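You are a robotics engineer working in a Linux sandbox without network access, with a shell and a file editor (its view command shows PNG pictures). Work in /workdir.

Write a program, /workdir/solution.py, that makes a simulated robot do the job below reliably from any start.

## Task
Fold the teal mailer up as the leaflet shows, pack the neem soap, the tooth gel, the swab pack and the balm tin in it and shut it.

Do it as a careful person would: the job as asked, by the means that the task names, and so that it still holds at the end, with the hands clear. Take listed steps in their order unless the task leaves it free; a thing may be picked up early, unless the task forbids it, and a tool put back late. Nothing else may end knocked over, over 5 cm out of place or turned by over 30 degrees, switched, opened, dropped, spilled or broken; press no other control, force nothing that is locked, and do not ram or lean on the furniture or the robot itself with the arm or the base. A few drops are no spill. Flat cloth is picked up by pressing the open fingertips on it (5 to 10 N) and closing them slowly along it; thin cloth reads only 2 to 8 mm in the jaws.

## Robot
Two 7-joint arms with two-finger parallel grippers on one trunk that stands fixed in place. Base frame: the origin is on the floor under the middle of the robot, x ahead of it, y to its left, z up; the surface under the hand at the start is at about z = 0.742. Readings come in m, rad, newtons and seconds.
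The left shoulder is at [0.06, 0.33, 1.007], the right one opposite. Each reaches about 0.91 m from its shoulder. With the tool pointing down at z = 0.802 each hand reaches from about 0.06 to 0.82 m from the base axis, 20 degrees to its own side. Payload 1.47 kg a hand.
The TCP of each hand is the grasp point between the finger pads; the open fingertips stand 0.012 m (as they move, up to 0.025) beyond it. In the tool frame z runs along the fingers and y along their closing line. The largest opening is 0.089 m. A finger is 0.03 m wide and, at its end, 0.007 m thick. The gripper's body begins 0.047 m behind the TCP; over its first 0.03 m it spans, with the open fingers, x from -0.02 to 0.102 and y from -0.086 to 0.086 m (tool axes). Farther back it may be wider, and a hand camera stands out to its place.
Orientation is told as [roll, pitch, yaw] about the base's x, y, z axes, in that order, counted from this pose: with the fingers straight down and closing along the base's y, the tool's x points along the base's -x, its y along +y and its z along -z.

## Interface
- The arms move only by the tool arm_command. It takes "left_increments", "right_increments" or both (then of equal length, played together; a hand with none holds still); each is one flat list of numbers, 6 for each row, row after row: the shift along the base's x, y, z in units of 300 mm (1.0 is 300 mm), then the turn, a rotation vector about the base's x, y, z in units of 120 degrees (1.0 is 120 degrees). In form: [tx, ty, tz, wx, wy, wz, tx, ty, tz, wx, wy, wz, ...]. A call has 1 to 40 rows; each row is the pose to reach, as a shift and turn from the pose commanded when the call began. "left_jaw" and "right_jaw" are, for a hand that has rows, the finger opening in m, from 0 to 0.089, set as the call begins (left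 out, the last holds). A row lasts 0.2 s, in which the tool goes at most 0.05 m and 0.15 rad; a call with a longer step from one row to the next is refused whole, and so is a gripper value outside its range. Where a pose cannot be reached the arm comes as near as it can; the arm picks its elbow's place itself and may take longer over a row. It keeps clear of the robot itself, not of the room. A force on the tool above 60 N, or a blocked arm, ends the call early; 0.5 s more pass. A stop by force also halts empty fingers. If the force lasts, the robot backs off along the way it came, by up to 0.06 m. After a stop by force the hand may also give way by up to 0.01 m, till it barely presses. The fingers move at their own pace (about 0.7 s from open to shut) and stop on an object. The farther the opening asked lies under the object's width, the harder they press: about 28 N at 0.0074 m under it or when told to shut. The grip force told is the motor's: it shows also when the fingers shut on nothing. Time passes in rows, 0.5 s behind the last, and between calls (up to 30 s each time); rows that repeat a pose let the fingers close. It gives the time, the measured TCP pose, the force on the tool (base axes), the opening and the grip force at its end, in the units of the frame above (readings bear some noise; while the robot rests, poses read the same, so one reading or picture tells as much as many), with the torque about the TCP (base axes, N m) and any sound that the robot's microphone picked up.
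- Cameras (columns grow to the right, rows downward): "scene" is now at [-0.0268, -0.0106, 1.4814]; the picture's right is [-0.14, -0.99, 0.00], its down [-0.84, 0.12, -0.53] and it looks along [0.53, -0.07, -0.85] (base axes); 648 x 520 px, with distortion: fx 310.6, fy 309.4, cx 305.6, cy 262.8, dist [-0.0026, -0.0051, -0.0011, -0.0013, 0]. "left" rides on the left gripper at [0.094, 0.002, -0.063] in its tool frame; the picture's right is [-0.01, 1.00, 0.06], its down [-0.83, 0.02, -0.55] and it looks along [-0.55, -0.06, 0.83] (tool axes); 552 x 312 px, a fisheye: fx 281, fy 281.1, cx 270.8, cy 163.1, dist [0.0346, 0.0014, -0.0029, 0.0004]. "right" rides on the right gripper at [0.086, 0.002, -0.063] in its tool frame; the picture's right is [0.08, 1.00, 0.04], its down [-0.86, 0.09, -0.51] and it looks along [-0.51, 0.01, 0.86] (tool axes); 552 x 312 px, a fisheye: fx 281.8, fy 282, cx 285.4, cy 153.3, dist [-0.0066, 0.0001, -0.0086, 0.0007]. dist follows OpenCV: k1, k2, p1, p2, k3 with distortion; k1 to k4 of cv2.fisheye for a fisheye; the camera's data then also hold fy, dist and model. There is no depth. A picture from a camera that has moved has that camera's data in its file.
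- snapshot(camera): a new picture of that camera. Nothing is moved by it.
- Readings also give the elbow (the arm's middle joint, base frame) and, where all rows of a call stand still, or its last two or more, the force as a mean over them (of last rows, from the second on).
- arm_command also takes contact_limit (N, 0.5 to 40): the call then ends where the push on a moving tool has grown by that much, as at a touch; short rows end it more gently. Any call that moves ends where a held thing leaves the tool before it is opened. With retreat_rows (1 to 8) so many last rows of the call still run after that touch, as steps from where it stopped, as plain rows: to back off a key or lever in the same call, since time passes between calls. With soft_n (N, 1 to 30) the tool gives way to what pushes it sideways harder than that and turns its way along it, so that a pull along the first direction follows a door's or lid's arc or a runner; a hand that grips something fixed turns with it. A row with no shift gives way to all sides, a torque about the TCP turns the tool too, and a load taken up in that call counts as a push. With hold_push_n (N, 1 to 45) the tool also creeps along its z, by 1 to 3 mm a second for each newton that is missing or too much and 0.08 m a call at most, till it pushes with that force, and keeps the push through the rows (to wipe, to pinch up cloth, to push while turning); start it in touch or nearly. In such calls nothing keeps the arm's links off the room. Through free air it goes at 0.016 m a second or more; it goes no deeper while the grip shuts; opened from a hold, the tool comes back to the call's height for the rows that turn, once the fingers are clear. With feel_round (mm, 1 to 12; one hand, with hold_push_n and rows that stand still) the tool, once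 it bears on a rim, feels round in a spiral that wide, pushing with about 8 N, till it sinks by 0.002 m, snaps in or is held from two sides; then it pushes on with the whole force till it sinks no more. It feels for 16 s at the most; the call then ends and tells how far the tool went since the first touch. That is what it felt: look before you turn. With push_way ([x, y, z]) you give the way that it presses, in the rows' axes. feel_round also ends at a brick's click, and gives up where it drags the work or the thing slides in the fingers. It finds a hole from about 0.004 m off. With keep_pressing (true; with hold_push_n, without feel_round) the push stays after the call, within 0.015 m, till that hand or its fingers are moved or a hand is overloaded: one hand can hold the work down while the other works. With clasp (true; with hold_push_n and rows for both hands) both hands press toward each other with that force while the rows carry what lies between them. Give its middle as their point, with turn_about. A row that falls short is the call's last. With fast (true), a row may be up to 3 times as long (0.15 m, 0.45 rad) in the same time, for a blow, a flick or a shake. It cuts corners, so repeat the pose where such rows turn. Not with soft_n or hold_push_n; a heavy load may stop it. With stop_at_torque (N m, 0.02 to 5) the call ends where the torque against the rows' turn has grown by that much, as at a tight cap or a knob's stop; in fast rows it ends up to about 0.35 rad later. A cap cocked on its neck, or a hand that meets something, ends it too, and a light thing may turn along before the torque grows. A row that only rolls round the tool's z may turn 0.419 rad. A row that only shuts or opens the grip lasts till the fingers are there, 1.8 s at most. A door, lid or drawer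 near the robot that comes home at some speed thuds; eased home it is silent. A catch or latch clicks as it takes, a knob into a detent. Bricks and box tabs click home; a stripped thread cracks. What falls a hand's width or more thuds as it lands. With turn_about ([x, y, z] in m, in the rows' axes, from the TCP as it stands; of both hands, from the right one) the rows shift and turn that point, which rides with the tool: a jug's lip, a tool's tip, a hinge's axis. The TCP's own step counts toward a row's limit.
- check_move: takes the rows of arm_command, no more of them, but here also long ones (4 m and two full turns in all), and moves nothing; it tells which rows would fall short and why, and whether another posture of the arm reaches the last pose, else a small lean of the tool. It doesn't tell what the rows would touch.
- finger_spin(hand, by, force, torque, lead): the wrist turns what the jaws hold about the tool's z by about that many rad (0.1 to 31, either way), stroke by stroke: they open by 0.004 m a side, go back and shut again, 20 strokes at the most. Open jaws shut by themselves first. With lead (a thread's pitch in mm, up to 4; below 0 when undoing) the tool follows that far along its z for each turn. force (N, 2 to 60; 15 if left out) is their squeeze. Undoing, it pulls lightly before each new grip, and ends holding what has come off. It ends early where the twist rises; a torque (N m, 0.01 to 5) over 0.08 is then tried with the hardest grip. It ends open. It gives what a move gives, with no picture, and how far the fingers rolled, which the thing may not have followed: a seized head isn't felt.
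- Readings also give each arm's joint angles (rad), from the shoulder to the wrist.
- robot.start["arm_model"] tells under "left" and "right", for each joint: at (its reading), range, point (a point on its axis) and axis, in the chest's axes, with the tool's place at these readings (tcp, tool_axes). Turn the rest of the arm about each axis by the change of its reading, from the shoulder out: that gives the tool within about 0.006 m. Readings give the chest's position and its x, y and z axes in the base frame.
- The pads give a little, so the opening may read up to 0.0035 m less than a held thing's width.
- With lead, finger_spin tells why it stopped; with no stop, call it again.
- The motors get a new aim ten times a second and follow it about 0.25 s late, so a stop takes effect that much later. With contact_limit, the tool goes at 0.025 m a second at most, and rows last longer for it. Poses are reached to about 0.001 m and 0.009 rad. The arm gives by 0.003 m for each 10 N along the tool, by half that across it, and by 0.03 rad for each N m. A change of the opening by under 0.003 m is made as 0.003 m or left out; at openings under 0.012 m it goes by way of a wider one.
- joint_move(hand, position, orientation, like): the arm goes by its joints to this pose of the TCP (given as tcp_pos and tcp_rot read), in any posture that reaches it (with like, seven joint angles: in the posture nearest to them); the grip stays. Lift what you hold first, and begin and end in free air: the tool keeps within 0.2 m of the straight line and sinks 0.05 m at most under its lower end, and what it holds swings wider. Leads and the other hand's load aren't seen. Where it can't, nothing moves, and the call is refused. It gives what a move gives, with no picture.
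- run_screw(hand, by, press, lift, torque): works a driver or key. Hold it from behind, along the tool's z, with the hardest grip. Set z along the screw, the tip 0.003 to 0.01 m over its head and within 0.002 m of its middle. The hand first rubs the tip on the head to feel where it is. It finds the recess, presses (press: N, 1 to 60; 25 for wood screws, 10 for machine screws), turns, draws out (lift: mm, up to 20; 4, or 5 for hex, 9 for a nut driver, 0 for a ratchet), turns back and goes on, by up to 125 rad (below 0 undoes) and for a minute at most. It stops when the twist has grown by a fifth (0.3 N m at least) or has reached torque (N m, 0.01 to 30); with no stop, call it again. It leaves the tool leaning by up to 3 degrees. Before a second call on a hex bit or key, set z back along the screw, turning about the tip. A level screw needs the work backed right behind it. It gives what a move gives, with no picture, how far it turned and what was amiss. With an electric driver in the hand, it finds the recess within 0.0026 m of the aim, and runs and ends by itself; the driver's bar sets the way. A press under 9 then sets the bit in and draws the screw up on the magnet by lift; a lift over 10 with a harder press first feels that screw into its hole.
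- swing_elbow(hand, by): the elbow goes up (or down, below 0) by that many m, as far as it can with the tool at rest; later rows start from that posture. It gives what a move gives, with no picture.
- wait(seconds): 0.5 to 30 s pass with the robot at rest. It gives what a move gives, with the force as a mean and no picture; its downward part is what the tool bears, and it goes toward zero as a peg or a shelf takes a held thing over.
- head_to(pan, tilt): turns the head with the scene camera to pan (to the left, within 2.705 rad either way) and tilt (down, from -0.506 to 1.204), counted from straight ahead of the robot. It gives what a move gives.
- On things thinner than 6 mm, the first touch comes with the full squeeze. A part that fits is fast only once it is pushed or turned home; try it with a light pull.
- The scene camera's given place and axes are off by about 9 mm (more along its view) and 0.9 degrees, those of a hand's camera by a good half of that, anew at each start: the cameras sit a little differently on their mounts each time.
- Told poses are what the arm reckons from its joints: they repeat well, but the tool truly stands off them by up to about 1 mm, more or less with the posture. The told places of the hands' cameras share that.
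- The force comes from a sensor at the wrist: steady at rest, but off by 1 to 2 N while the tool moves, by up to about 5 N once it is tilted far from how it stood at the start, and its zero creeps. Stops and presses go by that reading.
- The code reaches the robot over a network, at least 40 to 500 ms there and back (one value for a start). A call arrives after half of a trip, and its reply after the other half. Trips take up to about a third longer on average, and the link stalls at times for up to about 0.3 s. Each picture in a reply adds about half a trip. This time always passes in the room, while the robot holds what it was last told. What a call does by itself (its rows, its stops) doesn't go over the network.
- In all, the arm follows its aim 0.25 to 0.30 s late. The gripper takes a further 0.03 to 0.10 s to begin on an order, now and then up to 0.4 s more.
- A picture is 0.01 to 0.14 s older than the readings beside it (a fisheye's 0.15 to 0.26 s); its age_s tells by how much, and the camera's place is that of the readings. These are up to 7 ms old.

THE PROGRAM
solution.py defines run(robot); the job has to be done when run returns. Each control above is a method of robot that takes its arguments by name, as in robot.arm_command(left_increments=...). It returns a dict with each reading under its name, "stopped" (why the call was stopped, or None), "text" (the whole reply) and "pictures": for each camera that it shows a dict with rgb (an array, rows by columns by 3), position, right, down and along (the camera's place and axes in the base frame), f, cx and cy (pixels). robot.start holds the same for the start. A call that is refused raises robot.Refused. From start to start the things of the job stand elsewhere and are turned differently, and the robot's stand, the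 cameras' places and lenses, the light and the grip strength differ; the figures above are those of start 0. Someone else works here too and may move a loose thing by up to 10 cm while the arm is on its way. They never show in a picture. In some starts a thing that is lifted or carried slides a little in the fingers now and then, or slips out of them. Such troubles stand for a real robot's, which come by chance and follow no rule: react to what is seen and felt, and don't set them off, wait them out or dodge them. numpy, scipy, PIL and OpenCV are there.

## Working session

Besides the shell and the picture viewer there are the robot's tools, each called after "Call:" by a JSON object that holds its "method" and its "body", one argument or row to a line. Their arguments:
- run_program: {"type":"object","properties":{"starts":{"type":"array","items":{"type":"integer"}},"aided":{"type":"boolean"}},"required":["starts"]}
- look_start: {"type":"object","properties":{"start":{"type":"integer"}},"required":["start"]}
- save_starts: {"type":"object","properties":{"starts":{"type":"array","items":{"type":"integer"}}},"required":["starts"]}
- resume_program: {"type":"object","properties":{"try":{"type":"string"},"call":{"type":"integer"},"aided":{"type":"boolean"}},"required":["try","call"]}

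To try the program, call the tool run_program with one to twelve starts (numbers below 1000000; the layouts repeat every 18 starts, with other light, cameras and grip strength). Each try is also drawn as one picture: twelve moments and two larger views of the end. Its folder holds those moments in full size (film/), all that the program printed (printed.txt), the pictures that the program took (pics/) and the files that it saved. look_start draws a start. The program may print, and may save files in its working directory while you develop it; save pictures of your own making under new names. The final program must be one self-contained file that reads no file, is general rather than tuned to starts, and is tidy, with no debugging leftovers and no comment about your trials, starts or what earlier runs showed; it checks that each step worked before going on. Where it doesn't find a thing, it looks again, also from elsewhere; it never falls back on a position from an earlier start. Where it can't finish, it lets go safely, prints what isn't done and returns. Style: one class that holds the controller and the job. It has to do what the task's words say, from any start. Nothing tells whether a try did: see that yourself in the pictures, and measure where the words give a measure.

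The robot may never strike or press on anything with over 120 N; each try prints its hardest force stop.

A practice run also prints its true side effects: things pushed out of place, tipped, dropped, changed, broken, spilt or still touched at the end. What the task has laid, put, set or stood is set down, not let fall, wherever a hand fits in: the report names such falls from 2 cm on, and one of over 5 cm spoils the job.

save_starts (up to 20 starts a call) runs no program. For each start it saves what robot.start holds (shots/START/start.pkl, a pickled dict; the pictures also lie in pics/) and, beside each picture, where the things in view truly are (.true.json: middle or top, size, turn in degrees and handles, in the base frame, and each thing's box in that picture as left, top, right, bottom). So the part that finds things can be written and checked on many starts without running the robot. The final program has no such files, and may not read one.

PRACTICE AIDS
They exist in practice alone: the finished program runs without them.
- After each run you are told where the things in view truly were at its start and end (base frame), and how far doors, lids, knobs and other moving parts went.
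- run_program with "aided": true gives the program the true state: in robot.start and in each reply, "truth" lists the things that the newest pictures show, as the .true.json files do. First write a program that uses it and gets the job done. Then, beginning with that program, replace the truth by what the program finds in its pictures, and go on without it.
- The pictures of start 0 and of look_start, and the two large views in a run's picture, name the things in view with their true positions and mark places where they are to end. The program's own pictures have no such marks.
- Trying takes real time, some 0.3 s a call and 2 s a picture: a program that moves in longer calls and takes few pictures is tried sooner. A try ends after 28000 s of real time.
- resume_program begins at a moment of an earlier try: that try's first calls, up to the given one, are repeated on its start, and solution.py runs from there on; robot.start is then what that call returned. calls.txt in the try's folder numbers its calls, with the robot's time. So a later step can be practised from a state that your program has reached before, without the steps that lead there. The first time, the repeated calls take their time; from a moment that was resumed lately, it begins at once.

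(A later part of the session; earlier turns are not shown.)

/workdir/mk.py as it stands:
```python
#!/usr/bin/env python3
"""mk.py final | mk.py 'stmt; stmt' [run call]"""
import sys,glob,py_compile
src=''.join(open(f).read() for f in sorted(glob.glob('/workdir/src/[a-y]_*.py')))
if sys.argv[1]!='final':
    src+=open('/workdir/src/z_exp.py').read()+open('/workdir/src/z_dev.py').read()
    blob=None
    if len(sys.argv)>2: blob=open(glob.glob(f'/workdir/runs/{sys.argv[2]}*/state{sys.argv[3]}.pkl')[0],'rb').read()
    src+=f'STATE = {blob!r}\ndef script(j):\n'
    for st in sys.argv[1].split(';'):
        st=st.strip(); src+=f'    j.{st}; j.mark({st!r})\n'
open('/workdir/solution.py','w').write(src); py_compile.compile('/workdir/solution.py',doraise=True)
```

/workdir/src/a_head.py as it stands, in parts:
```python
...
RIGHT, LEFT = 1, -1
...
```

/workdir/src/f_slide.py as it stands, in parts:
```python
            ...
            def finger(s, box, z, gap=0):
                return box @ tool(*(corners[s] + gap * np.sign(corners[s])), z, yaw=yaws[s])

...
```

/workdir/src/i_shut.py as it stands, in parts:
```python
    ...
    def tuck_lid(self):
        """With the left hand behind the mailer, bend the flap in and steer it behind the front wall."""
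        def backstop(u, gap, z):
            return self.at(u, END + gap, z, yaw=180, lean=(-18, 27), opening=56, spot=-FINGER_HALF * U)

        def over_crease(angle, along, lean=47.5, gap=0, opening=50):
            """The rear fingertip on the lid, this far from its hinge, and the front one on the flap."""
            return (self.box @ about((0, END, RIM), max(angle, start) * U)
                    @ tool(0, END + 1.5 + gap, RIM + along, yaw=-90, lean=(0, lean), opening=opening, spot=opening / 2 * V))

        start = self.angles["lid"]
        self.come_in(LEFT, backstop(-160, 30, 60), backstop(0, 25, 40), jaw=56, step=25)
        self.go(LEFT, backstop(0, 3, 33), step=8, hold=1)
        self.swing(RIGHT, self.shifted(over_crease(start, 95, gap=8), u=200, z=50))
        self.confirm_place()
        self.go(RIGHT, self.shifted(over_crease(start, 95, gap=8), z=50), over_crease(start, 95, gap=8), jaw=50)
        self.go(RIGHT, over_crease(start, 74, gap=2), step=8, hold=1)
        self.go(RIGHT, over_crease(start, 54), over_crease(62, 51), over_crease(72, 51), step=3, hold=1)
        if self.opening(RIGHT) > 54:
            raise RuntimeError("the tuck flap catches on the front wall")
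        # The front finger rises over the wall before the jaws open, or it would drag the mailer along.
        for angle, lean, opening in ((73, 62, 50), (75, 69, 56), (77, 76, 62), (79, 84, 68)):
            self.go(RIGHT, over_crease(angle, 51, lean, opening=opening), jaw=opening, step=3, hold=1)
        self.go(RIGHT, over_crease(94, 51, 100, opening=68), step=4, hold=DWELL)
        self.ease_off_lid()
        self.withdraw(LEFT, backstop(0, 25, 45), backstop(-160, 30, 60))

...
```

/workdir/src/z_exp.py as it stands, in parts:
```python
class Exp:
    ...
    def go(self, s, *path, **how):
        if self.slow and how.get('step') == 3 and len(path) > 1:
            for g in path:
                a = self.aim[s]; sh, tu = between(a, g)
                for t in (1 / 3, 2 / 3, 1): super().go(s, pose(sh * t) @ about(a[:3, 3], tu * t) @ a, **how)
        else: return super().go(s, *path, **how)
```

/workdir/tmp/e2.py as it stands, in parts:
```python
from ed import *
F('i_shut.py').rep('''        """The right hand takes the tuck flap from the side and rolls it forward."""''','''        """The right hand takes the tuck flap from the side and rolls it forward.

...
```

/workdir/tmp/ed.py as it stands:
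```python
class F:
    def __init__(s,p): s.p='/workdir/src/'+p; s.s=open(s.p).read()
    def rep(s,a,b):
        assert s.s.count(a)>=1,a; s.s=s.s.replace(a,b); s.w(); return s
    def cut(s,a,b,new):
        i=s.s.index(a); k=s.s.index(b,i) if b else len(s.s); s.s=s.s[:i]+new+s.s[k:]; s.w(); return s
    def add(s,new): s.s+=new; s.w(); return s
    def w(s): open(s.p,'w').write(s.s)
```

```bash
cd /workdir && cat src/a_head.py src/b_motion.py src/y_job.py
```

```text
"""Fold a flat roll-end mailer, pack four toiletries in it and shut it.

Lengths are in mm, angles in degrees, poses are 4x4 matrices in the base frame.
The mailer's frame lies on the table under the middle of its floor, with u to
the right, v toward the lid and z up.  A hand, or a side of the mailer, is named
by its sign: +1 is right, -1 is left.

A crease keeps only about 0.6 of the angle at which it was held, so each panel
that has to stand by itself is bent far past upright and held there a while.
"""
from functools import partial

import cv2
import numpy as np
from scipy.spatial.transform import Rotation

RIGHT, LEFT = 1, -1
HANDS = {RIGHT: "right", LEFT: "left"}
U, V, Z = np.eye(3)

# The mailer: board thickness, creases round the floor, height of the walls.
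BOARD, SIDE, END, WALL = 3.0, 98.2, 52.4, 49.0
RIM = WALL + BOARD / 2
LID = 102.0
SIDE_MIDDLE, INSIDE_U, INSIDE_V = 94.75, 89.8, 50.9
HUB = 37 * V  # the middle of the smallest circle round the flat blank
DWELL = 25    # rows for which a bent crease is held
TRIES = 5     # for each step of the job

# Its panels: parent, direction in which each lies from its crease, outline when flat.
EAR = [(94.8, 55.5), (141, 56), (144, 60), (144, 84), (120, 98.5), (94.8, 100)]
WING = [(87, 104.5), (95, 105.5), (105, 111), (117, 124), (128.5, 147), (128.5, 183), (87, 197.5)]
FLAP = [(83, 203.2), (83, 225), (79, 238), (71, 245), (60, 247)]
PANELS = {
    "floor": (None, V, [(SIDE, -END), (SIDE, END), (-SIDE, END), (-SIDE, -END)]),
    "front": ("floor", -V, [(94.8, -END), (94.8, -100.8), (-94.8, -100.8), (-94.8, -END)]),
    "back": ("floor", V, [(94.8, END), (94.8, 101.3), (-94.8, 101.3), (-94.8, END)]),
    "lid": ("back", V, [(87, 101.3), (87, 203.2), (-87, 203.2), (-87, 101.3)]),
    "flap": ("lid", V, FLAP + [(-u, v) for u, v in FLAP[::-1]]),
    **{(name, s): (parent, s * U, [(s * u, v) for u, v in outline])
       for s in HANDS for name, parent, outline in (
           ("front ear", "front", [(u, -v) for u, v in EAR]),
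           ("back ear", "back", EAR),
           ("wing", "lid", WING),
           ("outer", "floor", [(SIDE, -54), (147.2, -54), (147.2, 54), (SIDE, 54)]),
           ("top", ("outer", s), [(147.2, -50), (154.1, -50), (154.1, 50), (147.2, 50)]),
           ("inner", ("top", s), [(154.1, -50), (203, -46.5), (203, 46.5), (154.1, 50)]))},
}

# Colours: least and greatest hue, least saturation.  Sizes are nominal and get measured.
TEAL, BEIGE = (145, 200, 0.28), (-20, 125, 0.03)
TABLE_TINT = np.float32([0.375, 0.343, 0.282])
SOAP, GEL, SWABS, TIN = "neem soap", "tooth gel", "swab pack", "balm tin"
COLOURS = {SOAP: (75, 138, 0.24), GEL: (-25, 23, 0.4), SWABS: (201, 250, 0.2), TIN: (28, 60, 0.5)}
SIZES = {SOAP: (68, 42, 20), GEL: (93, 27, 20), SWABS: (76, 36, 18), TIN: (48, 48, 18)}
# How each is gripped for packing: yaw (of the right hand), lean and shift away from the lid, and depth.
GRIPS = {SWABS: (0, 17, 7, 10), SOAP: (0, 15, 12, 8), TIN: (0, 0, 0, 11), GEL: (-90, 0, 0, 11)}

# A finger: half its width, its thickness at the tip and 10 mm farther up.
FINGER_HALF, FINGER_TIP, FINGER_SHANK = 15.0, 7.0, 13.3
OPEN, JAW_STEP = 88.5, 3.1  # the widest opening of the jaws and the least change of it
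SHOULDERS = {s: np.array([60, -330 * s, 1007]) for s in HANDS}

# The map of the table: x and y of each cell.
CELL = 3
GRID = np.moveaxis(np.mgrid[100:1050:CELL, -700:700:CELL, 0:1], 0, -1)[:, :, 0].astype(float)


def pose(position=(0, 0, 0), turn=(0, 0, 0)):
    """The pose with this position and this rotation vector."""
    matrix = np.eye(4)
    matrix[:3, :3] = cv2.Rodrigues(np.radians(np.array(turn, float)))[0]
    matrix[:3, 3] = position
    return matrix


def about(point, turn):
    """The motion that turns by a rotation vector about a point."""
    return pose(point, turn) @ pose(-np.array(point, float))


def apply(matrix, points):
    return np.asarray(points, float) @ matrix[:3, :3].T + matrix[:3, 3]


def between(start, end):
    """The shift and the rotation vector from one pose to another."""
    turn = Rotation.from_matrix(end[:3, :3] @ start[:3, :3].T)
    return end[:3, 3] - start[:3, 3], np.degrees(turn.as_rotvec())


def heading(matrix):
    """How far a frame is turned from the one whose v points straight ahead."""
    return np.degrees(np.arctan2(matrix[1, 1], matrix[0, 1]))


def cos_sin(angle):
    return np.array([np.cos(np.radians(angle)), np.sin(np.radians(angle))])


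def unit(vectors):
    return vectors / (np.linalg.norm(vectors, axis=-1, keepdims=True) + 1e-12)


def tip_length(opening):
    """How far the fingertips stand beyond the TCP."""
    return np.sqrt(55.0 ** 2 - (opening / 2 - 9.0) ** 2) - 29.9


DOWN = pose(turn=180 * V)


def tool(u, v, z, yaw=0, lean=(0, 0), opening=0, spot=(0, 0, 0)):
    """The TCP pose that puts a spot of the fingers (tool axes, from between the tips) at u, v, z.

    At yaw 0 the jaws close along u and the camera is toward -v; lean tips the wrist toward +u, +v.
    """
    return (pose((u, v, z), (-lean[1], lean[0], 0)) @ pose(turn=(90 + yaw) * Z) @ DOWN
            @ pose(-np.array(spot, float) - tip_length(opening) * Z))


class MailerJob:
    """Drives the robot through the job.  A step that goes wrong raises RuntimeError."""

    def __init__(self, robot):
        self.robot = robot
        self.reading = robot.start
        self.arms = robot.start["arm_model"]
        self.aim = {s: self.measured(s) for s in HANDS}      # where each hand is told to be
        self.sag = {s: 0.0 for s in HANDS}                   # error of each hand's told height
        self.mounts = {name: np.zeros(6) for name in ("scene", "left", "right")}  # camera errors
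        self.table = 742.0                                   # height of the table top
        self.edge = None                                     # its near edge, x as a polynomial of y
        self.box = None                                      # pose of the mailer
        self.angles = {name: 0.0 for name in PANELS}         # its creases
        self.sizes = {name: np.array(size, float) for name, size in SIZES.items()}
        self.aside = 0.0                                     # how far to the left the mailer is to stand
        self.overbend = 155                                  # how far the back wall is pressed over
        self.pinch = 21.0                                    # how closely the wings are pinched to the lid
        self.clicks = 0                                      # how many have been heard
        self.carrying = None                                 # the hand that holds a good

    # ------------------------------------------------------------------ motion

    def measured(self, s):
        matrix = pose(1000 * np.array(self.reading[HANDS[s] + "_tcp_pos"]))
        matrix[:3, :3] = Rotation.from_euler("xyz", self.reading[HANDS[s] + "_tcp_rot"]).as_matrix()
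        return matrix @ DOWN

    def opening(self, s):
        return 1000 * self.reading[HANDS[s] + "_gripper_width"]

    def fingertips(self, s):
        return apply(self.measured(s), tip_length(self.opening(s)) * Z) - self.sag[s] * Z

    def at(self, *place, **how):
        """A tool pose given in the mailer's frame."""
        return self.box @ tool(*place, **how)

    def shifted(self, matrix, u=0, v=0, z=0):
        return pose(self.box[:3, :3] @ (u, v, z)) @ matrix

    def call(self, control, **arguments):
        """Run one control of the robot and return why it stopped early, if it did."""
        try:
            self.reading = getattr(self.robot, control)(**arguments)
        except self.robot.Refused as refusal:
            raise RuntimeError(f"a move was refused: {refusal}") from refusal
        self.clicks += self.reading["text"].count("click")
        short = [s for s in HANDS if HANDS[s] + " hand out of reach" in self.reading["text"]]
        for s in HANDS if self.reading["stopped"] else short:
            self.aim[s] = pose(-self.sag[s] * Z) @ self.measured(s)
        if short:
            raise RuntimeError(f"the {HANDS[short[0]]} hand fell short of its aim")
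        return self.reading["stopped"]

    def move(self, paths, jaws=None, step=40, hold=0, touch=None):
        """Take hands along equally long lists of poses, at most step mm a row.

        hold adds rows at rest.  With touch (N) the move ends at a contact and returns True.
        """
        rows, last = [], dict(self.aim)
        for goals in zip(*paths.values()):
            legs = {s: between(last[s], goal) for s, goal in zip(paths, goals)}
            count = int(max(max(np.linalg.norm(shift) / step, np.linalg.norm(turn) / 7.5)
                            for shift, turn in legs.values()) - 1e-6) + 1
            rows += [{s: pose(shift * part) @ about(last[s][:3, 3], turn * part) @ last[s]
                      for s, (shift, turn) in legs.items()} for part in np.arange(1, count + 1) / count]
            last = rows[-1]
        rows += [last] * hold
        options = {HANDS[s] + "_jaw": float(np.clip(width, 0, OPEN)) / 1000 for s, width in (jaws or {}).items()}
        if touch:
            options["contact_limit"] = touch
        while rows:
            batch, before = rows[:40], dict(self.aim)
            for s in batch[0]:
                legs = [between(self.aim[s], row[s]) for row in batch]
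                options[HANDS[s] + "_increments"] = np.ravel([(shift / 300, turn / 120) for shift, turn in legs]).tolist()
            stopped = self.call("arm_command", **options)
            if not stopped:
                self.aim.update(batch[-1])
                rows = rows[40:]
            elif "left the tool" in stopped and not self.carrying:
                # Card that springs off the fingers reads as a lost load: go on from that row.
                rows = [{**before, **row} for row in rows[min(int(stopped.split()[3]), len(batch)) - 1:]]
            elif touch and "left the tool" not in stopped:
                return True
            else:
                raise RuntimeError(stopped)
        return False

    def go(self, s, *path, jaw=None, **how):
        """move() for one hand; without a path it stays where it is."""
        return self.move({s: path or [self.aim[s]]}, None if jaw is None else {s: jaw}, **how)

    def reach(self, s, *path):
        """Go slowly where nothing should be in the way."""
        if self.go(s, *path, step=5, touch=6):
            raise RuntimeError(f"the {HANDS[s]} hand met something on its way")

    def posture(self, s, goal):
        """Joint angles that reach the goal with the elbow straight up, and how far they miss it."""
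        arm = {key: np.array(value) for key, value in self.arms[HANDS[s]].items()}
        chest = np.array(self.reading["chest position"])
        points, axes = 1000 * (arm["point"] + chest), unit(arm["axis"])
        home = pose(1000 * (arm["tcp"] + chest), np.degrees(Rotation.from_matrix(arm["tool_axes"].T).as_rotvec()))
        wrist = apply(goal, -250 * Z) - points[1]
        found = []
        for roll in (-2, 0, 2):
            joints = np.array([s * np.arctan2(wrist[1], wrist[0]), 0, 0, 2.1, 0, 1, roll])
            for _ in range(30):
                chain, lines = np.eye(4), []
                for point, axis, angle in zip(points, axes, np.degrees(joints - arm["at"])):
                    lines.append((apply(chain, point), chain[:3, :3] @ axis))
                    chain = chain @ about(point, axis * angle)
                reached = chain @ home
                shift, turn = between(reached, goal)
                slopes = np.array([[*np.cross(axis, reached[:3, 3] - point) / 1000, *axis] for point, axis in lines]).T
                slopes[:, 2] = 0
                change = slopes.T @ np.linalg.solve(slopes @ slopes.T + 1e-4 * np.eye(6), [*shift / 1000, *np.radians(turn)])
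                joints = np.clip(joints + change / max(1, abs(change).max() / 0.3), *arm["range"].T)
                if abs(change).max() < 1e-3:
                    break
            found.append((joints, np.linalg.norm(shift) + np.linalg.norm(turn)))
        return min(found, key=lambda entry: round(entry[1]) + abs(entry[0][4]) / 10)

    def swing(self, s, goal):
        """Go through free air by the joints, which also unwinds the wrist."""
        shift, turn = between(self.aim[s], goal)
        if np.linalg.norm(shift) + np.linalg.norm(turn) < 1:
            return
        angles = Rotation.from_matrix((goal @ DOWN)[:3, :3]).as_euler("xyz")
        stopped = self.call("joint_move", hand=HANDS[s], position=((goal[:3, 3] + self.sag[s] * Z) / 1000).tolist(),
                            orientation=angles.tolist(), like=self.posture(s, goal)[0].tolist())
        if stopped:
            raise RuntimeError(stopped)
        self.aim[s] = goal

    def stand_back(self, *hands):
        """Take hands up and out of the head camera's view of the table."""
        for s in hands or HANDS:
            self.swing(s, pose((340, -400 * s, self.table + 260), -60 * s * Z) @ DOWN)

    def lookout(self, s):
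        """The pose beside the half-folded mailer in which a hand waits, with its camera on the mailer."""
        return self.at(230 * s, 0, 120, yaw=-90 * s, lean=(70 * s, 0))

    def beside(self, s, matrix):
        """The pose with the fingertips of lookout(), turned like the given one."""
        return pose(apply(self.lookout(s) - matrix, tip_length(0) * Z)) @ matrix

    def come_in(self, s, *path, **how):
        self.swing(s, self.beside(s, path[0]))
        self.go(s, *path, **how)

    def withdraw(self, s, *path):
        self.go(s, *path, self.beside(s, (self.aim[s], *path)[-1]))

    # ------------------------------------------------------------------ the job

    def let_go(self):
        """Set down what is carried, open the jaws and draw both hands clear."""
        for s in HANDS:
            if self.fingertips(s)[2] > self.table + 220:
                continue
            try:
                if self.carrying == s:
                    self.go(s, pose((self.table - self.fingertips(s)[2]) * Z) @ self.aim[s], step=4, touch=3)
                self.release(s, 14)
                backed = self.aim[s] @ pose(-90 * Z)
                self.go(s, backed, pose(40 * Z) @ backed, step=15)
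            except RuntimeError as trouble:
                self.carrying = None
                print(f"while letting go: {trouble}")
        self.stand_back()

    def attempt(self, step, *arguments):
        """Run a step; if it goes wrong, let go and try it again."""
        for tries_left in range(TRIES - 1, -1, -1):
            try:
                return step(*arguments)
            except RuntimeError as trouble:
                self.let_go()
                if not tries_left:
                    raise
                print(f"{trouble}; trying again")

    def plan(self):
        """The steps of the job: what each achieves, its method and its arguments."""
        return [("finding the mailer", self.survey),
                ("folding the front wall", self.fold_front),
                ("lifting the lid", self.lift_lid),
                ("folding the back wall", self.fold_back),
                *((f"folding the {HANDS[s]} ears", self.fold_ears, s) for s in (RIGHT, LEFT)),
                *((f"locking the {HANDS[s]} wall", self.fold_side, s) for s in (LEFT, RIGHT)),
                *((f"packing the {name}", self.pack, name) for name in GRIPS),
                ("setting the mailer straight", self.reseat),
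                ("folding the tuck flap", self.fold_flap),
                *((f"folding the {HANDS[s]} wing", self.fold_wing, s) for s in (RIGHT, LEFT)),
                ("shutting the lid", self.shut_lid),
                ("taking the hands away", self.stand_back)]

    def run(self):
        steps = self.plan()
        try:
            while steps:
                self.attempt(*steps[0][1:])
                del steps[0]
            print("The mailer is folded, packed and shut.")
        except RuntimeError as trouble:
            print(f"Stopped: {trouble}.  Not done: {', '.join(step[0] for step in steps)}.")


def run(robot):
    MailerJob(robot).run()
```

```bash
cd /workdir && ls runs | tail -20; cat runs/079_start310/log.txt | cut -c1-200; echo; cat runs/078_start310/log.txt | cut -c1-200
```

```text
075_start230
075_start233
075_start3
075_start47
076_start300
076_start301
076_start302
076_start303
076_start304
076_start305
076_start306
076_start307
076_start308
076_start309
076_start310
076_start311
077_start309
077_start310
078_start310
079_start310
## tray(607, wings=89, flap=60, lid=2) call 607 t=1106
## __setattr__("slow", True) call 607 t=1106
608 inspect:676 joint R[235.0,-0.1,121.6]F[-1,0,-1]w68g0 M[4,3,1]y4t0 toot[-28,-18,13]y-2t0 swab[43,32,12]y0t0 balm[51,-17,12]y6t0 BW=91 FW=91 LID=52 Low=89 Lwg=91 Lwt=92 Riw=87 Row=89 Rwg=91 Rwt=92 T
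609 inspect:676 joint L[-233.3,-0.1,120.9]F[0,0,-1]w56g0 
610 inspect:677 arm_c L[-240.9,0.2,124.1]F[0,0,0]w88g0 R[241.4,-0.1,123.9]F[-1,0,-1]w88g0 
  locate 613 [473.1  -4.2] 4.5 42/44/58/88/88/88/64/63/64/14/13/16/15/17/16/16/14/11/87 err [ 0.1 -0.2] 0.5 [90, 53, 52] M[0,0,1]y-0t0 
614 tuck_lid:1419 joint L[-233.8,5.8,130.2]F[0,0,0]w88g0 
615 tuck_lid:1419 arm_c L[0.9,90.5,33.5]F[0,0,0]w56g0 
616 tuck_lid:1420 arm_c L[0.9,69.0,26.4]F[0,0,-1]w56g0 
617 tuck_lid:1421 joint R[199.8,-43.4,173.3]F[0,0,0]w88g0 
  locate 618 [473.3  -4.7] 4.4 86 err [ 1.3 -0.7] 0.4 [90] 
619 tuck_lid:1423 arm_c R[-0.4,-43.3,112.0]F[0,0,0]w50g0 
620 tuck_lid:1424 arm_c R[0.4,-29.6,95.9]F[0,-1,1]w50g1 LID=57 TUCK=65
621 tuck_lid:1425 arm_c R[-0.3,-25.0,91.4]F[0,-2,2]w50g1 LID=60 TUCK=70
622 tuck_lid:1425 arm_c R[0.1,-21.7,86.5]F[0,-4,2]w51g3 LID=63 TUCK=79
623 tuck_lid:1425 arm_c L[-0.5,71.2,26.8]F[0,5,-1]w56g0 R[-0.2,-17.4,82.2]F[0,-6,3]w51g3 M[-1,2,4]y2t3 toot[-29,-16,16]y-3t3 balm[51,-15,16]y6t3 LID=68 TUCK=88
624 tuck_lid:1425 arm_c R[-1.1,-17.8,78.0]F[1,-6,2]w51g3 BW=90 LID=71 TUCK=90
625 tuck_lid:1425 arm_c R[-0.4,-19.5,73.5]F[1,-7,3]w52g4 M[-2,4,1]y3t0 toot[-28,-16,13]y-3t0 balm[53,-15,12]y6t0 
626 tuck_lid:1425 arm_c R[-1.1,-20.5,70.0]F[1,-9,5]w52g5 LID=74 TUCK=87
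627 tuck_lid:1425 arm_c R[-1.3,-21.4,66.4]F[2,-9,6]w52g5 LID=77 TUCK=84
628 tuck_lid:1425 arm_c L[-2.1,73.5,27.8]F[-1,7,0]w57g1 R[-1.6,-22.6,63.7]F[2,-11,8]w52g6 M[-3,6,1]y3t0 TUCK=82
629 tuck_lid:1425 arm_c R[-2.6,-24.4,59.9]F[1,-12,10]w52g6 BW=91
630 tuck_lid:1430 arm_c R[-0.1,-22.9,62.4]F[1,-5,2]w51g3 LID=74 TUCK=88
631 tuck_lid:1430 arm_c L[-0.5,70.5,27.2]F[-1,3,0]w57g1 R[0.2,-24.9,62.4]F[1,-2,1]w56g1 M[-2,3,1]y5t0 LID=76 TUCK=76
632 tuck_lid:1430 arm_c R[-0.2,-27.4,63.8]F[0,0,2]w62g1 TUCK=63
633 tuck_lid:1430 arm_c L[0.6,68.6,26.4]F[0,0,-1]w56g0 R[0.6,-30.5,65.3]F[1,1,2]w68g0 TUCK=60
634 tuck_lid:1431 arm_c R[-0.5,-29.4,56.8]F[1,2,6]w69g2 M[-2,1,1]y5t0 LID=85 TUCK=54
635 ease_off_lid:1405 arm_c R[0.1,-32.8,80.3]F[0,0,0]w68g0 LID=63
636 ease_off_lid:1406 arm_c R[230.3,0.6,126.0]F[0,0,0]w68g0 LID=52
637 tuck_lid:1433 arm_c L[-231.0,1.4,123.0]F[0,0,-1]w56g0 
638 inspect:676 joint R[234.9,-0.1,121.6]F[-1,-1,-1]w68g0 
639 inspect:676 joint L[-232.3,0.1,120.8]F[0,0,-1]w56g0 
640 inspect:677 arm_c L[-241.1,0.1,124.0]F[0,0,-1]w88g0 R[241.3,-0.1,124.2]F[-1,0,0]w89g0 
  locate 643 [474.4  -4. ] 8.6 43/44/57/87/87/87/70/64/65/84 err [ 0.4 -0. ] 0.6 [90, 53, 54] M[0,0,1]y-1t0 
FAILED the lid does not stay shut ['  File "solution.py", line 1655, in run', '         ~~~~~~^^^', "    j.shut_lid(); j.mark('shut_lid()')", '  File "solution.py", line 1469, in shut_lid']
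## end call 643 t=1175

## tray(607, wings=89, flap=60, lid=2) call 607 t=1106
608 inspect:676 joint R[235.0,-0.1,121.6]F[-1,0,-1]w68g0 M[4,3,1]y4t0 neem[-42,29,12]y0t0 toot[-28,-18,13]y-2t0 swab[43,32,12]y0t0 balm[51,-17,12]y6t0 Lbe=90 Liw=87 Low=89 Lwg=91 Lwt=92 Rfe=89 Riw=87 
609 inspect:676 joint L[-233.3,-0.1,120.9]F[0,0,-1]w56g0 Rbe=90
610 inspect:677 arm_c L[-240.9,0.2,124.1]F[0,0,0]w88g0 R[241.4,-0.1,123.9]F[-1,0,-1]w88g0 
  locate 613 [473.1  -4.1] 4.5 44/45/58/88/88/88/64/63/65/87 err [ 0.1 -0.1] 0.5 [90, 53, 53] M[0,0,1]y-0t0 BW=91 FW=91 LID=52 TUCK=53
614 tuck_lid:1419 joint L[-233.6,5.5,130.5]F[0,-1,-1]w88g0 
615 tuck_lid:1419 arm_c L[0.9,90.6,33.2]F[0,0,-1]w56g0 
616 tuck_lid:1420 arm_c L[0.9,68.7,26.9]F[0,0,0]w56g0 
617 tuck_lid:1421 joint R[199.8,-43.4,173.5]F[0,0,0]w88g0 
  locate 618 [472.4  -4.3] 4.7 86 err [ 0.4 -0.3] -0.3 [90] 
619 tuck_lid:1423 arm_c R[-0.5,-42.7,113.7]F[0,0,0]w50g0 
620 tuck_lid:1424 arm_c R[-0.3,-29.8,95.7]F[0,-1,1]w50g0 LID=57 TUCK=64
621 tuck_lid:1425 arm_c L[-1.2,74.4,28.0]F[-1,7,0]w57g2 R[-2.8,-24.6,59.8]F[1,-11,8]w52g6 M[-3,7,1]y2t0 LID=77 TUCK=86
622 tuck_lid:1430 arm_c R[0.0,-22.5,62.5]F[1,-5,2]w51g2 M[-1,6,1]y4t0 LID=74 TUCK=88
623 tuck_lid:1430 arm_c L[0.3,70.4,27.0]F[-1,2,0]w57g1 R[-0.0,-25.0,62.9]F[1,-2,1]w56g1 M[-1,4,1]y4t0 LID=76 TUCK=74
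624 tuck_lid:1430 arm_c R[-0.6,-27.2,64.1]F[0,0,2]w62g0 M[0,2,1]y4t0 toot[-30,-15,13]y-4t0 TUCK=63
625 tuck_lid:1430 arm_c L[0.9,69.3,26.5]F[0,0,-1]w56g0 R[-0.2,-30.8,65.4]F[-1,1,2]w68g1 TUCK=60
626 tuck_lid:1431 arm_c R[-0.3,-29.1,56.5]F[1,2,7]w70g2 LID=85 TUCK=54
627 ease_off_lid:1405 arm_c R[0.3,-32.6,80.3]F[0,0,0]w68g0 LID=63
628 ease_off_lid:1406 arm_c R[229.2,0.8,125.8]F[0,0,0]w68g0 LID=52
629 tuck_lid:1433 arm_c L[-230.9,0.9,122.4]F[0,0,0]w56g0 
630 inspect:676 joint R[234.4,-0.2,122.3]F[-1,-1,0]w68g0 
631 inspect:676 joint L[-232.6,-0.2,120.8]F[0,0,-1]w56g0 
632 inspect:677 arm_c L[-241.2,-0.3,124.0]F[0,0,-1]w88g0 R[241.6,-0.0,124.2]F[-1,0,-1]w89g0 
  locate 635 [474.1  -4.1] 8.9 43/44/62/87/87/87/71/64/65/84 err [ 0.1 -0.1] -0.1 [90, 53, 53] M[0,0,1]y0t0 
FAILED the lid does not stay shut ['  File "solution.py", line 1648, in run', '         ~~~~~~^^^', "    j.shut_lid(); j.mark('shut_lid()')", '  File "solution.py", line 1469, in shut_lid']
## end call 635 t=1166
```

```bash
cd /workdir/tmp && cat > e1.py <<'EOF'
from ed import F
F('i_shut.py').rep('''        self.go(RIGHT, over_crease(start, 74, gap=2), step=8, hold=1)
        self.go(RIGHT, over_crease(start, 54), over_crease(62, 51), over_crease(72, 51), step=3, hold=1)
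''','''        # The lid is pressed down first: its spring then holds the flap up against the front finger.
        self.go(RIGHT, over_crease(66, 92), step=6)
        self.go(RIGHT, over_crease(66, 72), over_crease(61, 62), over_crease(59, 51), over_crease(72, 51), step=3, hold=1)
''')
EOF
python3 e1.py; cd ..; ./mk.py 'tray(607, wings=89, flap=60, lid=2); __setattr__("slow", True); shut_lid()' 077_start310 33
```

```text
(no output)
```

Call:
{"method": "resume_program", "body": {
  "try": "076_start310",
  "call": 607,
  "aided": true
}}

```text
start 310: the program ran to its end; ended at 1222 s after 54 calls; force stops 0; side effects: none; picture: runs/080_start310/film.png
truly, at the start (base frame, m): teal mailer middle [0.47, 0.182, 0.736], turned -113.0 degrees; neem soap middle [0.35, 0.383, 0.744], turned 89.0 degrees; teal mailer inside top [0.474, 0.181, 0.738], turned -113.0 degrees; tooth gel middle [0.529, 0.421, 0.745], turned -54.0 degrees; swab pack middle [0.599, -0.207, 0.744], turned -73.0 degrees; balm tin middle [0.551, -0.117, 0.744], turned -9.0 degrees; teal mailer right inner wall middle [0.401, 0.018, 0.736], turned to 0.0 degrees (shut 90.0, open 0.0); teal mailer right back ear middle [0.494, 0.045, 0.736], turned to 0.0 degrees (shut 90.0, open 0.0); teal mailer right wall top middle [0.411, 0.043, 0.736], turned to 0.0 degrees (shut 90.0, open 0.0); teal mailer right outer wall middle [0.422, 0.069, 0.736], turned to 0.0 degrees (shut 90.0, open 0.0); teal mailer right lid wing middle [0.571, 0.026, 0.736], turned to 0.0 degrees (shut 90.0, open 0.0); teal mailer right front ear middle [0.355, 0.104, 0.736], turned to -0.0 degrees (shut 90.0, open 0.0); teal mailer left front ear middle [0.446, 0.32, 0.736], turned to -0.0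 degrees (shut 90.0, open 0.0); teal mailer back wall middle [0.541, 0.152, 0.736], turned to -0.0 degrees (shut 90.0, open 0.0); teal mailer left inner wall middle [0.54, 0.346, 0.736], turned to 0.0 degrees (shut 90.0, open 0.0); teal mailer left wall top middle [0.529, 0.321, 0.736], turned to 0.0 degrees (shut 90.0, open 0.0)
truly, at the end (base frame, m): teal mailer middle [0.473, -0.004, 0.736], turned -84.0 degrees; teal mailer right wall top middle [0.483, -0.099, 0.785], turned to 92.5 degrees (shut 90.0, open 0.0); teal mailer left wall top middle [0.462, 0.09, 0.785], turned to 92.4 degrees (shut 90.0, open 0.0); teal mailer right outer wall middle [0.484, -0.102, 0.761], turned to 89.4 degrees (shut 90.0, open 0.0); teal mailer left outer wall middle [0.462, 0.094, 0.761], turned to 89.4 degrees (shut 90.0, open 0.0); teal mailer right inner wall middle [0.483, -0.095, 0.761], turned to 86.7 degrees (shut 90.0, open 0.0); teal mailer left inner wall middle [0.462, 0.086, 0.761], turned to 86.8 degrees (shut 90.0, open 0.0); teal mailer lid middle [0.473, -0.004, 0.783], turned to 91.5 degrees (shut 90.0, open 0.0); teal mailer front wall middle [0.42, -0.01, 0.761], turned to 89.4 degrees (shut 90.0, open 0.0); leaflet middle [0.859, 0.106, 0.868], turned -81.0 degrees
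truly, parts that move: teal mailer right inner wall turns from 90 (shut) to 0 (open) degrees: 0 at the start, 0 to 86.7 on the way, 86.7 at the end; teal mailer right back ear turns from 90 (shut) to 0 (open) degrees: 0 at the start, 0 to 0 on the way, 0 at the end; teal mailer right wall top turns from 90 (shut) to 0 (open) degrees: 0 at the start, 0 to 92.5 on the way, 92.5 at the end; teal mailer right outer wall turns from 90 (shut) to 0 (open) degrees: 0 at the start, 0 to 89.4 on the way, 89.4 at the end; teal mailer right lid wing turns from 90 (shut) to 0 (open) degrees: 0 at the start, 0 to 90.8 on the way, 90.8 at the end; teal mailer right front ear turns from 90 (shut) to 0 (open) degrees: -0 at the start, -0 to -0 on the way, -0 at the end; teal mailer left front ear turns from 90 (shut) to 0 (open) degrees: -0 at the start, -0 to -0 on the way, -0 at the end; teal mailer back wall turns from 90 (shut) to 0 (open) degrees: -0 at the start, -0 to 91.2 on the way, 91.1 at the end
```

```bash
cd /workdir && sed -n 14,60p runs/080_start310/log.txt | cut -c1-170
```

```text
621 tuck_lid:1426 arm_c R[-0.0,-48.4,78.9]F[0,0,0]w50g1 TUCK=62
622 tuck_lid:1426 arm_c R[0.2,-42.5,75.8]F[0,-1,1]w50g0 TUCK=70
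623 tuck_lid:1426 arm_c R[0.0,-37.1,73.0]F[0,-2,1]w50g1 TUCK=79
624 tuck_lid:1426 arm_c R[-0.4,-32.8,74.7]F[-1,-1,1]w50g0 TUCK=83
625 tuck_lid:1426 arm_c R[0.0,-29.8,75.3]F[0,-2,1]w50g1 TUCK=87
626 tuck_lid:1426 arm_c R[0.5,-26.4,76.5]F[1,-2,1]w50g1 M[-1,1,1]y2t0 LID=62 TUCK=92
627 tuck_lid:1426 arm_c R[0.3,-23.6,75.1]F[0,-3,1]w50g1 TUCK=96
628 tuck_lid:1426 arm_c R[-0.4,-20.0,74.3]F[0,-4,1]w50g2 TUCK=103
629 tuck_lid:1426 arm_c R[0.1,-17.3,72.7]F[0,-4,2]w50g2 TUCK=108
630 tuck_lid:1426 arm_c R[-0.2,-17.8,68.3]F[0,-3,1]w50g2 LID=65 TUCK=109
631 tuck_lid:1426 arm_c R[-0.5,-19.2,62.4]F[0,-3,1]w50g2 LID=70
632 tuck_lid:1426 arm_c R[-0.8,-19.0,58.7]F[-1,-1,3]w50g1 LID=72 TUCK=112
633 tuck_lid:1431 arm_c R[0.0,-20.6,63.8]F[1,-3,4]w52g4 LID=70 TUCK=106
634 tuck_lid:1431 arm_c R[-0.5,-24.0,62.7]F[0,1,1]w56g1 LID=73 TUCK=100
635 tuck_lid:1431 arm_c R[0.3,-27.0,64.4]F[1,1,3]w63g1 
636 tuck_lid:1431 arm_c R[-0.0,-30.5,65.8]F[0,1,3]w68g1 LID=77
637 tuck_lid:1432 arm_c R[-0.0,-32.2,53.6]F[0,0,4]w68g1 LID=92 TUCK=88
638 ease_off_lid:1405 arm_c R[0.2,-32.7,80.2]F[0,0,0]w68g0 
639 ease_off_lid:1406 arm_c R[230.1,0.5,125.1]F[0,0,0]w68g0 
640 tuck_lid:1434 arm_c L[-231.2,1.2,122.5]F[0,0,-1]w56g0 
641 inspect:676 joint R[235.4,-0.4,121.7]F[-1,-1,-1]w68g0 
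642 inspect:676 joint L[-232.9,-0.0,121.0]F[0,0,-1]w56g0 
643 inspect:677 arm_c L[-241.6,-0.0,124.2]F[0,0,-1]w88g0 R[241.1,-0.5,123.9]F[-1,0,-1]w88g0 
  locate 646 [473.4  -4.6] 6.6 52/52/57/59/67/67/88/88/89/91  [90, 87, 81] Liw=87
647 over_lid:1385 arm_c R[230.1,-8.9,220.0]F[-1,-1,-1]w40g0 
648 over_lid:1386 joint R[150.7,50.0,220.3]F[0,0,0]w40g0 
  locate 649 [473.3  -4.2] 6.6 86  [90] 
650 over_lid:1388 arm_c R[0.7,49.5,220.9]F[0,0,0]w40g0 
651 press_lid:1438 arm_c R[0.5,-26.3,116.8]F[0,0,0]w40g0 
652 press_lid:1439 arm_c R[-0.2,-25.3,49.7]F[0,0,1]w40g0  stopped in row 26 (right hand): the force on the tool change
653 press_lid:1440 arm_c R[-0.1,-25.9,49.4]F[0,0,0]w40g0 
654 ease_off_lid:1405 arm_c R[-0.4,-26.0,76.4]F[0,0,0]w40g0 
655 ease_off_lid:1406 arm_c R[229.4,-0.9,119.7]F[-1,0,0]w40g0 NEARr0.2|0.1|-0.0|2.3|0.0|0.8|-3.0 
656 inspect:676 joint R[209.5,0.1,115.5]F[-1,0,0]w40g0 
657 inspect:676 joint L[-218.9,0.0,122.6]F[0,0,-1]w88g0 
658 inspect:677 arm_c L[-219.0,0.2,122.5]F[0,0,-1]w88g0 R[219.4,0.2,122.7]F[-1,0,0]w88g0 
  locate 661 [472.8  -4.9] 6.5 46/47/55/53/53/54/62/79/78/95 err [-0.2 -0.9] 0.5 [90, 91, 96] M[-1,0,1]y-1t0 
## shut_lid() call 661 t=1221
## end call 661 t=1221
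```

```bash
cd /workdir; cat src/h_pack.py; sed -n 445,475p runs/076_start309/calls.txt | cut -c1-150; cat runs/076_start309/printed.txt
```

```text
    # ------------------------------------------------------------------ packing

    def berth(self, name):
        """Where a good's middle is set down, and the last bit of its way there, which ends at the walls."""
        length, width, _ = self.sizes[name]
        side = INSIDE_U - FINGER_SHANK - length / 2
        return np.array({SWABS: [(side + 2, INSIDE_V + 3 - width / 2, BOARD), (8, 11, 0)],
                         SOAP: [(-side - 1, INSIDE_V - 7 - self.sizes[SWABS][1], BOARD), (-8, 0, 0)],
                         TIN: [(side - 3, 2 - self.sizes[SWABS][1] / 2, BOARD), (4, 0, 0)],
                         GEL: [(-4 - self.sizes[TIN][0] / 2, FINGER_SHANK - INSIDE_V + width / 2, BOARD), (0, -5, 0)]}[name])

    def check_hold(self, s, name, held):
        """Make sure that the good has neither dropped nor slid far; returns its pose in the hand."""
        expected = self.measured(s) @ held
        seen, _, share = self.fit_good(self.snap(HANDS[s]), name, expected, (3, 3, 3, 5, 5, 2, 0))
        shift, turn = between(expected, seen)
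        if self.grip_force(s) < 0.5 or share < 0.3 or np.linalg.norm(shift) > 10 or np.linalg.norm(turn) > 20:
            raise RuntimeError(f"the {name} has slipped")
        slide = shift @ self.measured(s)[:3, 0]
        return pose((slide - np.clip(slide, -4, 4)) * U) @ held

    def ways_to_take(self, s, name, goods):
        """The poses, all alike by symmetry, in which a good can be gripped for packing; the handiest first."""
        yaw, lean = s * GRIPS[name][0], GRIPS[name][1]
        handiest = -s * (20 if self.near_lid(goods[name]) else 115)
        ways = [goods[name] @ pose(turn=turn * Z) for turn in range(0, 360, 30 if name == TIN else 180)
                if self.room_for_fingers(name, goods, turn + yaw) > 3]
        return sorted((way for way in ways if self.reachable(s, way, yaw, lean)),
                      key=lambda way: abs((heading(way) + yaw - handiest + 180) % 360 - 180))

    def stow(self, s, name, good):
        """Carry a good to its berth; the hand ends above the mailer."""
        held = self.pick(s, name, good, (s * GRIPS[name][0], *GRIPS[name][1:]))
        place, last_bit = self.berth(name)

        def bearing(position, turn=0):
            return self.box @ pose(position, turn * Z) @ np.linalg.inv(held)

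        way_back, height = [self.aim[s]], (self.aim[s] @ held)[2, 3] - self.table
        waiting = partial(bearing, (230 * s, -20, height), -45 * s * (name != GEL))
        try:
            self.go(s, waiting(), step=25, hold=2)
            self.locate()
            held = self.check_hold(s, name, held)
            way_back[:0] = bearing(place - last_bit + 62 * Z), pose(35 * Z) @ waiting()
            self.go(s, *way_back[1::-1], step=20)
            self.reach(s, bearing(place - last_bit + 25 * Z))
            self.go(s, bearing(place + 25 * Z), step=4, hold=1)
            self.go(s, bearing(place), step=2.5, touch=3)
        except RuntimeError:
            self.go(s, *way_back, step=20)
            raise
        self.release(s, 5)
        self.go(s, pose(75 * Z) @ self.aim[s], step=12)

    def spread(self, s, place, start, end):
        """Push a good along by opening the jaws between it and a wall, which keeps the mailer from sliding."""
        self.go(s, place(85, start), jaw=start, hold=1)
        self.reach(s, place(12, start))
        for opening in end - np.array([8, 0, 10]):
            self.go(s, place(11, opening), jaw=opening, hold=2)
        self.go(s, place(85, end - 10), step=20)

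    def push_swabs_aside(self, s):
        """Push the swabs out of the soap's half, but leave room for the lid's wing between them and their wall."""
        # The finger that let the swabs go has shown where that wall is.
        wall = apply(np.linalg.inv(self.box), self.fingertips(s))[0] + self.opening(s) / 2 + FINGER_SHANK
        self.box = self.shifted(self.box, u=wall - INSIDE_U - 3, v=3)
        gap = INSIDE_U + min(78 - self.sizes[SWABS][0], 2)
        self.spread(s, lambda z, opening: self.at(gap / 2 - INSIDE_U, 23, z, lean=(0, -22), opening=opening),
                    gap - 55, gap - 30)

    def push_soap_back(self, s):
        """The soap was set down short of the back wall, so that the fingers kept clear of the swabs."""
        u, v, _ = self.berth(SOAP)[0] - self.sizes[SOAP] * V / 2
        self.spread(s, lambda z, opening: self.at(u, (v - INSIDE_V + 0.7 * opening) / 2, z, yaw=-90 * s, opening=opening),
                    0, 2 * INSIDE_V - self.sizes[SOAP][1] - 30)

    def contents(self, s):
        """Look into the mailer from above; returns the poses of the goods that lie in it."""
        self.go(s, self.at(10 * s, -20, 190), jaw=0)
        self.go(s, self.at(10 * s, -10, 190, yaw=-90 * s, lean=(15 * s, 0)), hold=3)
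        shot, inside = self.snap(HANDS[s]), {}
        self.box = self.fit_mailer([shot], self.box, self.angles)[0]
        for name, good in self.spot_goods(shot, SIZES, BOARD).items():
            good, size, _ = self.fit_good(shot, name, good, (6, 6, 0, 0, 0, 10, 0))
            local = np.linalg.inv(self.box) @ good
            extent = abs(local[:2, 3]) + (size[:2] if name == TIN else abs(local[:2, :3]) @ size) / 2
            if np.all(extent < (INSIDE_U + 6, INSIDE_V + 8)):
                inside[name] = good
        self.withdraw(s)
        return inside

    def reseat(self, aside=0.0):
        """See that the open mailer stands on the bench, or this far to its left; True if it had to be moved."""
        self.aside = aside
        self.locate()
        if not self.has_strayed():
            return False
        s = RIGHT if heading(self.box) > 0 else LEFT
        self.take_front(s)
        self.leave_front(s)
        self.locate()
        return True

    def pack(self, name):
        """Put a good in its berth.  One that has slipped into the mailer is taken again if the fingers fit round it."""
        names = list(GRIPS)[list(GRIPS).index(name):]
        goods = self.find_goods(names)
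        self.locate()
        # The mailer makes way for the hand if the good lies close beside it.
        y = goods[name][1, 3]
        if self.reseat(0 if self.in_mailer(goods[name]) else -np.sign(y) * np.clip(220 - abs(y), 0, 110)):
            goods = self.find_goods(names)
        s = LEFT if goods[name][1, 3] > self.box[1, 3] else RIGHT
        if self.in_mailer(goods[name]):
            goods.update(self.contents(s))
        ways = self.ways_to_take(s, name, goods)
        if ways:
            self.stow(s, name, ways[0])
            if name == SWABS:
                self.push_swabs_aside(s)
            if name == SOAP:
                self.push_soap_back(s)
        elif not self.in_mailer(goods[name]):
            self.park(name, goods)
            raise RuntimeError(f"the {name} lay awkwardly")
        if name not in self.contents(s) and name not in self.contents(-s):
            raise RuntimeError(f"the {name} is not in the mailer")
445 881.8 s arm_command
446 883.4 s arm_command
447 885.1 s arm_command
448 886.7 s arm_command
449 889.5 s arm_command
450 889.7 s snapshot
451 890.3 s snapshot
452 892.7 s arm_command
453 899.5 s arm_command
454 902.2 s arm_command
455 903.8 s arm_command
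456 906.4 s arm_command
457 907.4 s joint_move
458 909.5 s joint_move
459 909.7 s snapshot
460 910.2 s snapshot
461 912.8 s joint_move
462 914.4 s arm_command
463 914.6 s snapshot
464 916.1 s joint_move
465 917.4 s arm_command
466 917.6 s snapshot
467 919.5 s joint_move
468 920.8 s arm_command
469 921.1 s snapshot
470 922.6 s arm_command
471 924.4 s arm_command
472 926.2 s arm_command
473 927.8 s arm_command
474 929.4 s arm_command
475 931.0 s arm_command
the right wall did not lock; trying again
stopped in row 9 (left hand): the held thing left the tool; the commanded pose is now the measured one; trying again
the mailer has moved; trying again
the mailer has moved; trying again
the mailer has moved; trying again
Stopped: stopped in row 10 (left hand): the held thing left the tool; the commanded pose is now the measured one.  Not done: packing the balm tin, packing the tooth gel, folding the tuck flap, folding the right wing, folding the left wing, shutting the lid, taking the hands away.
```

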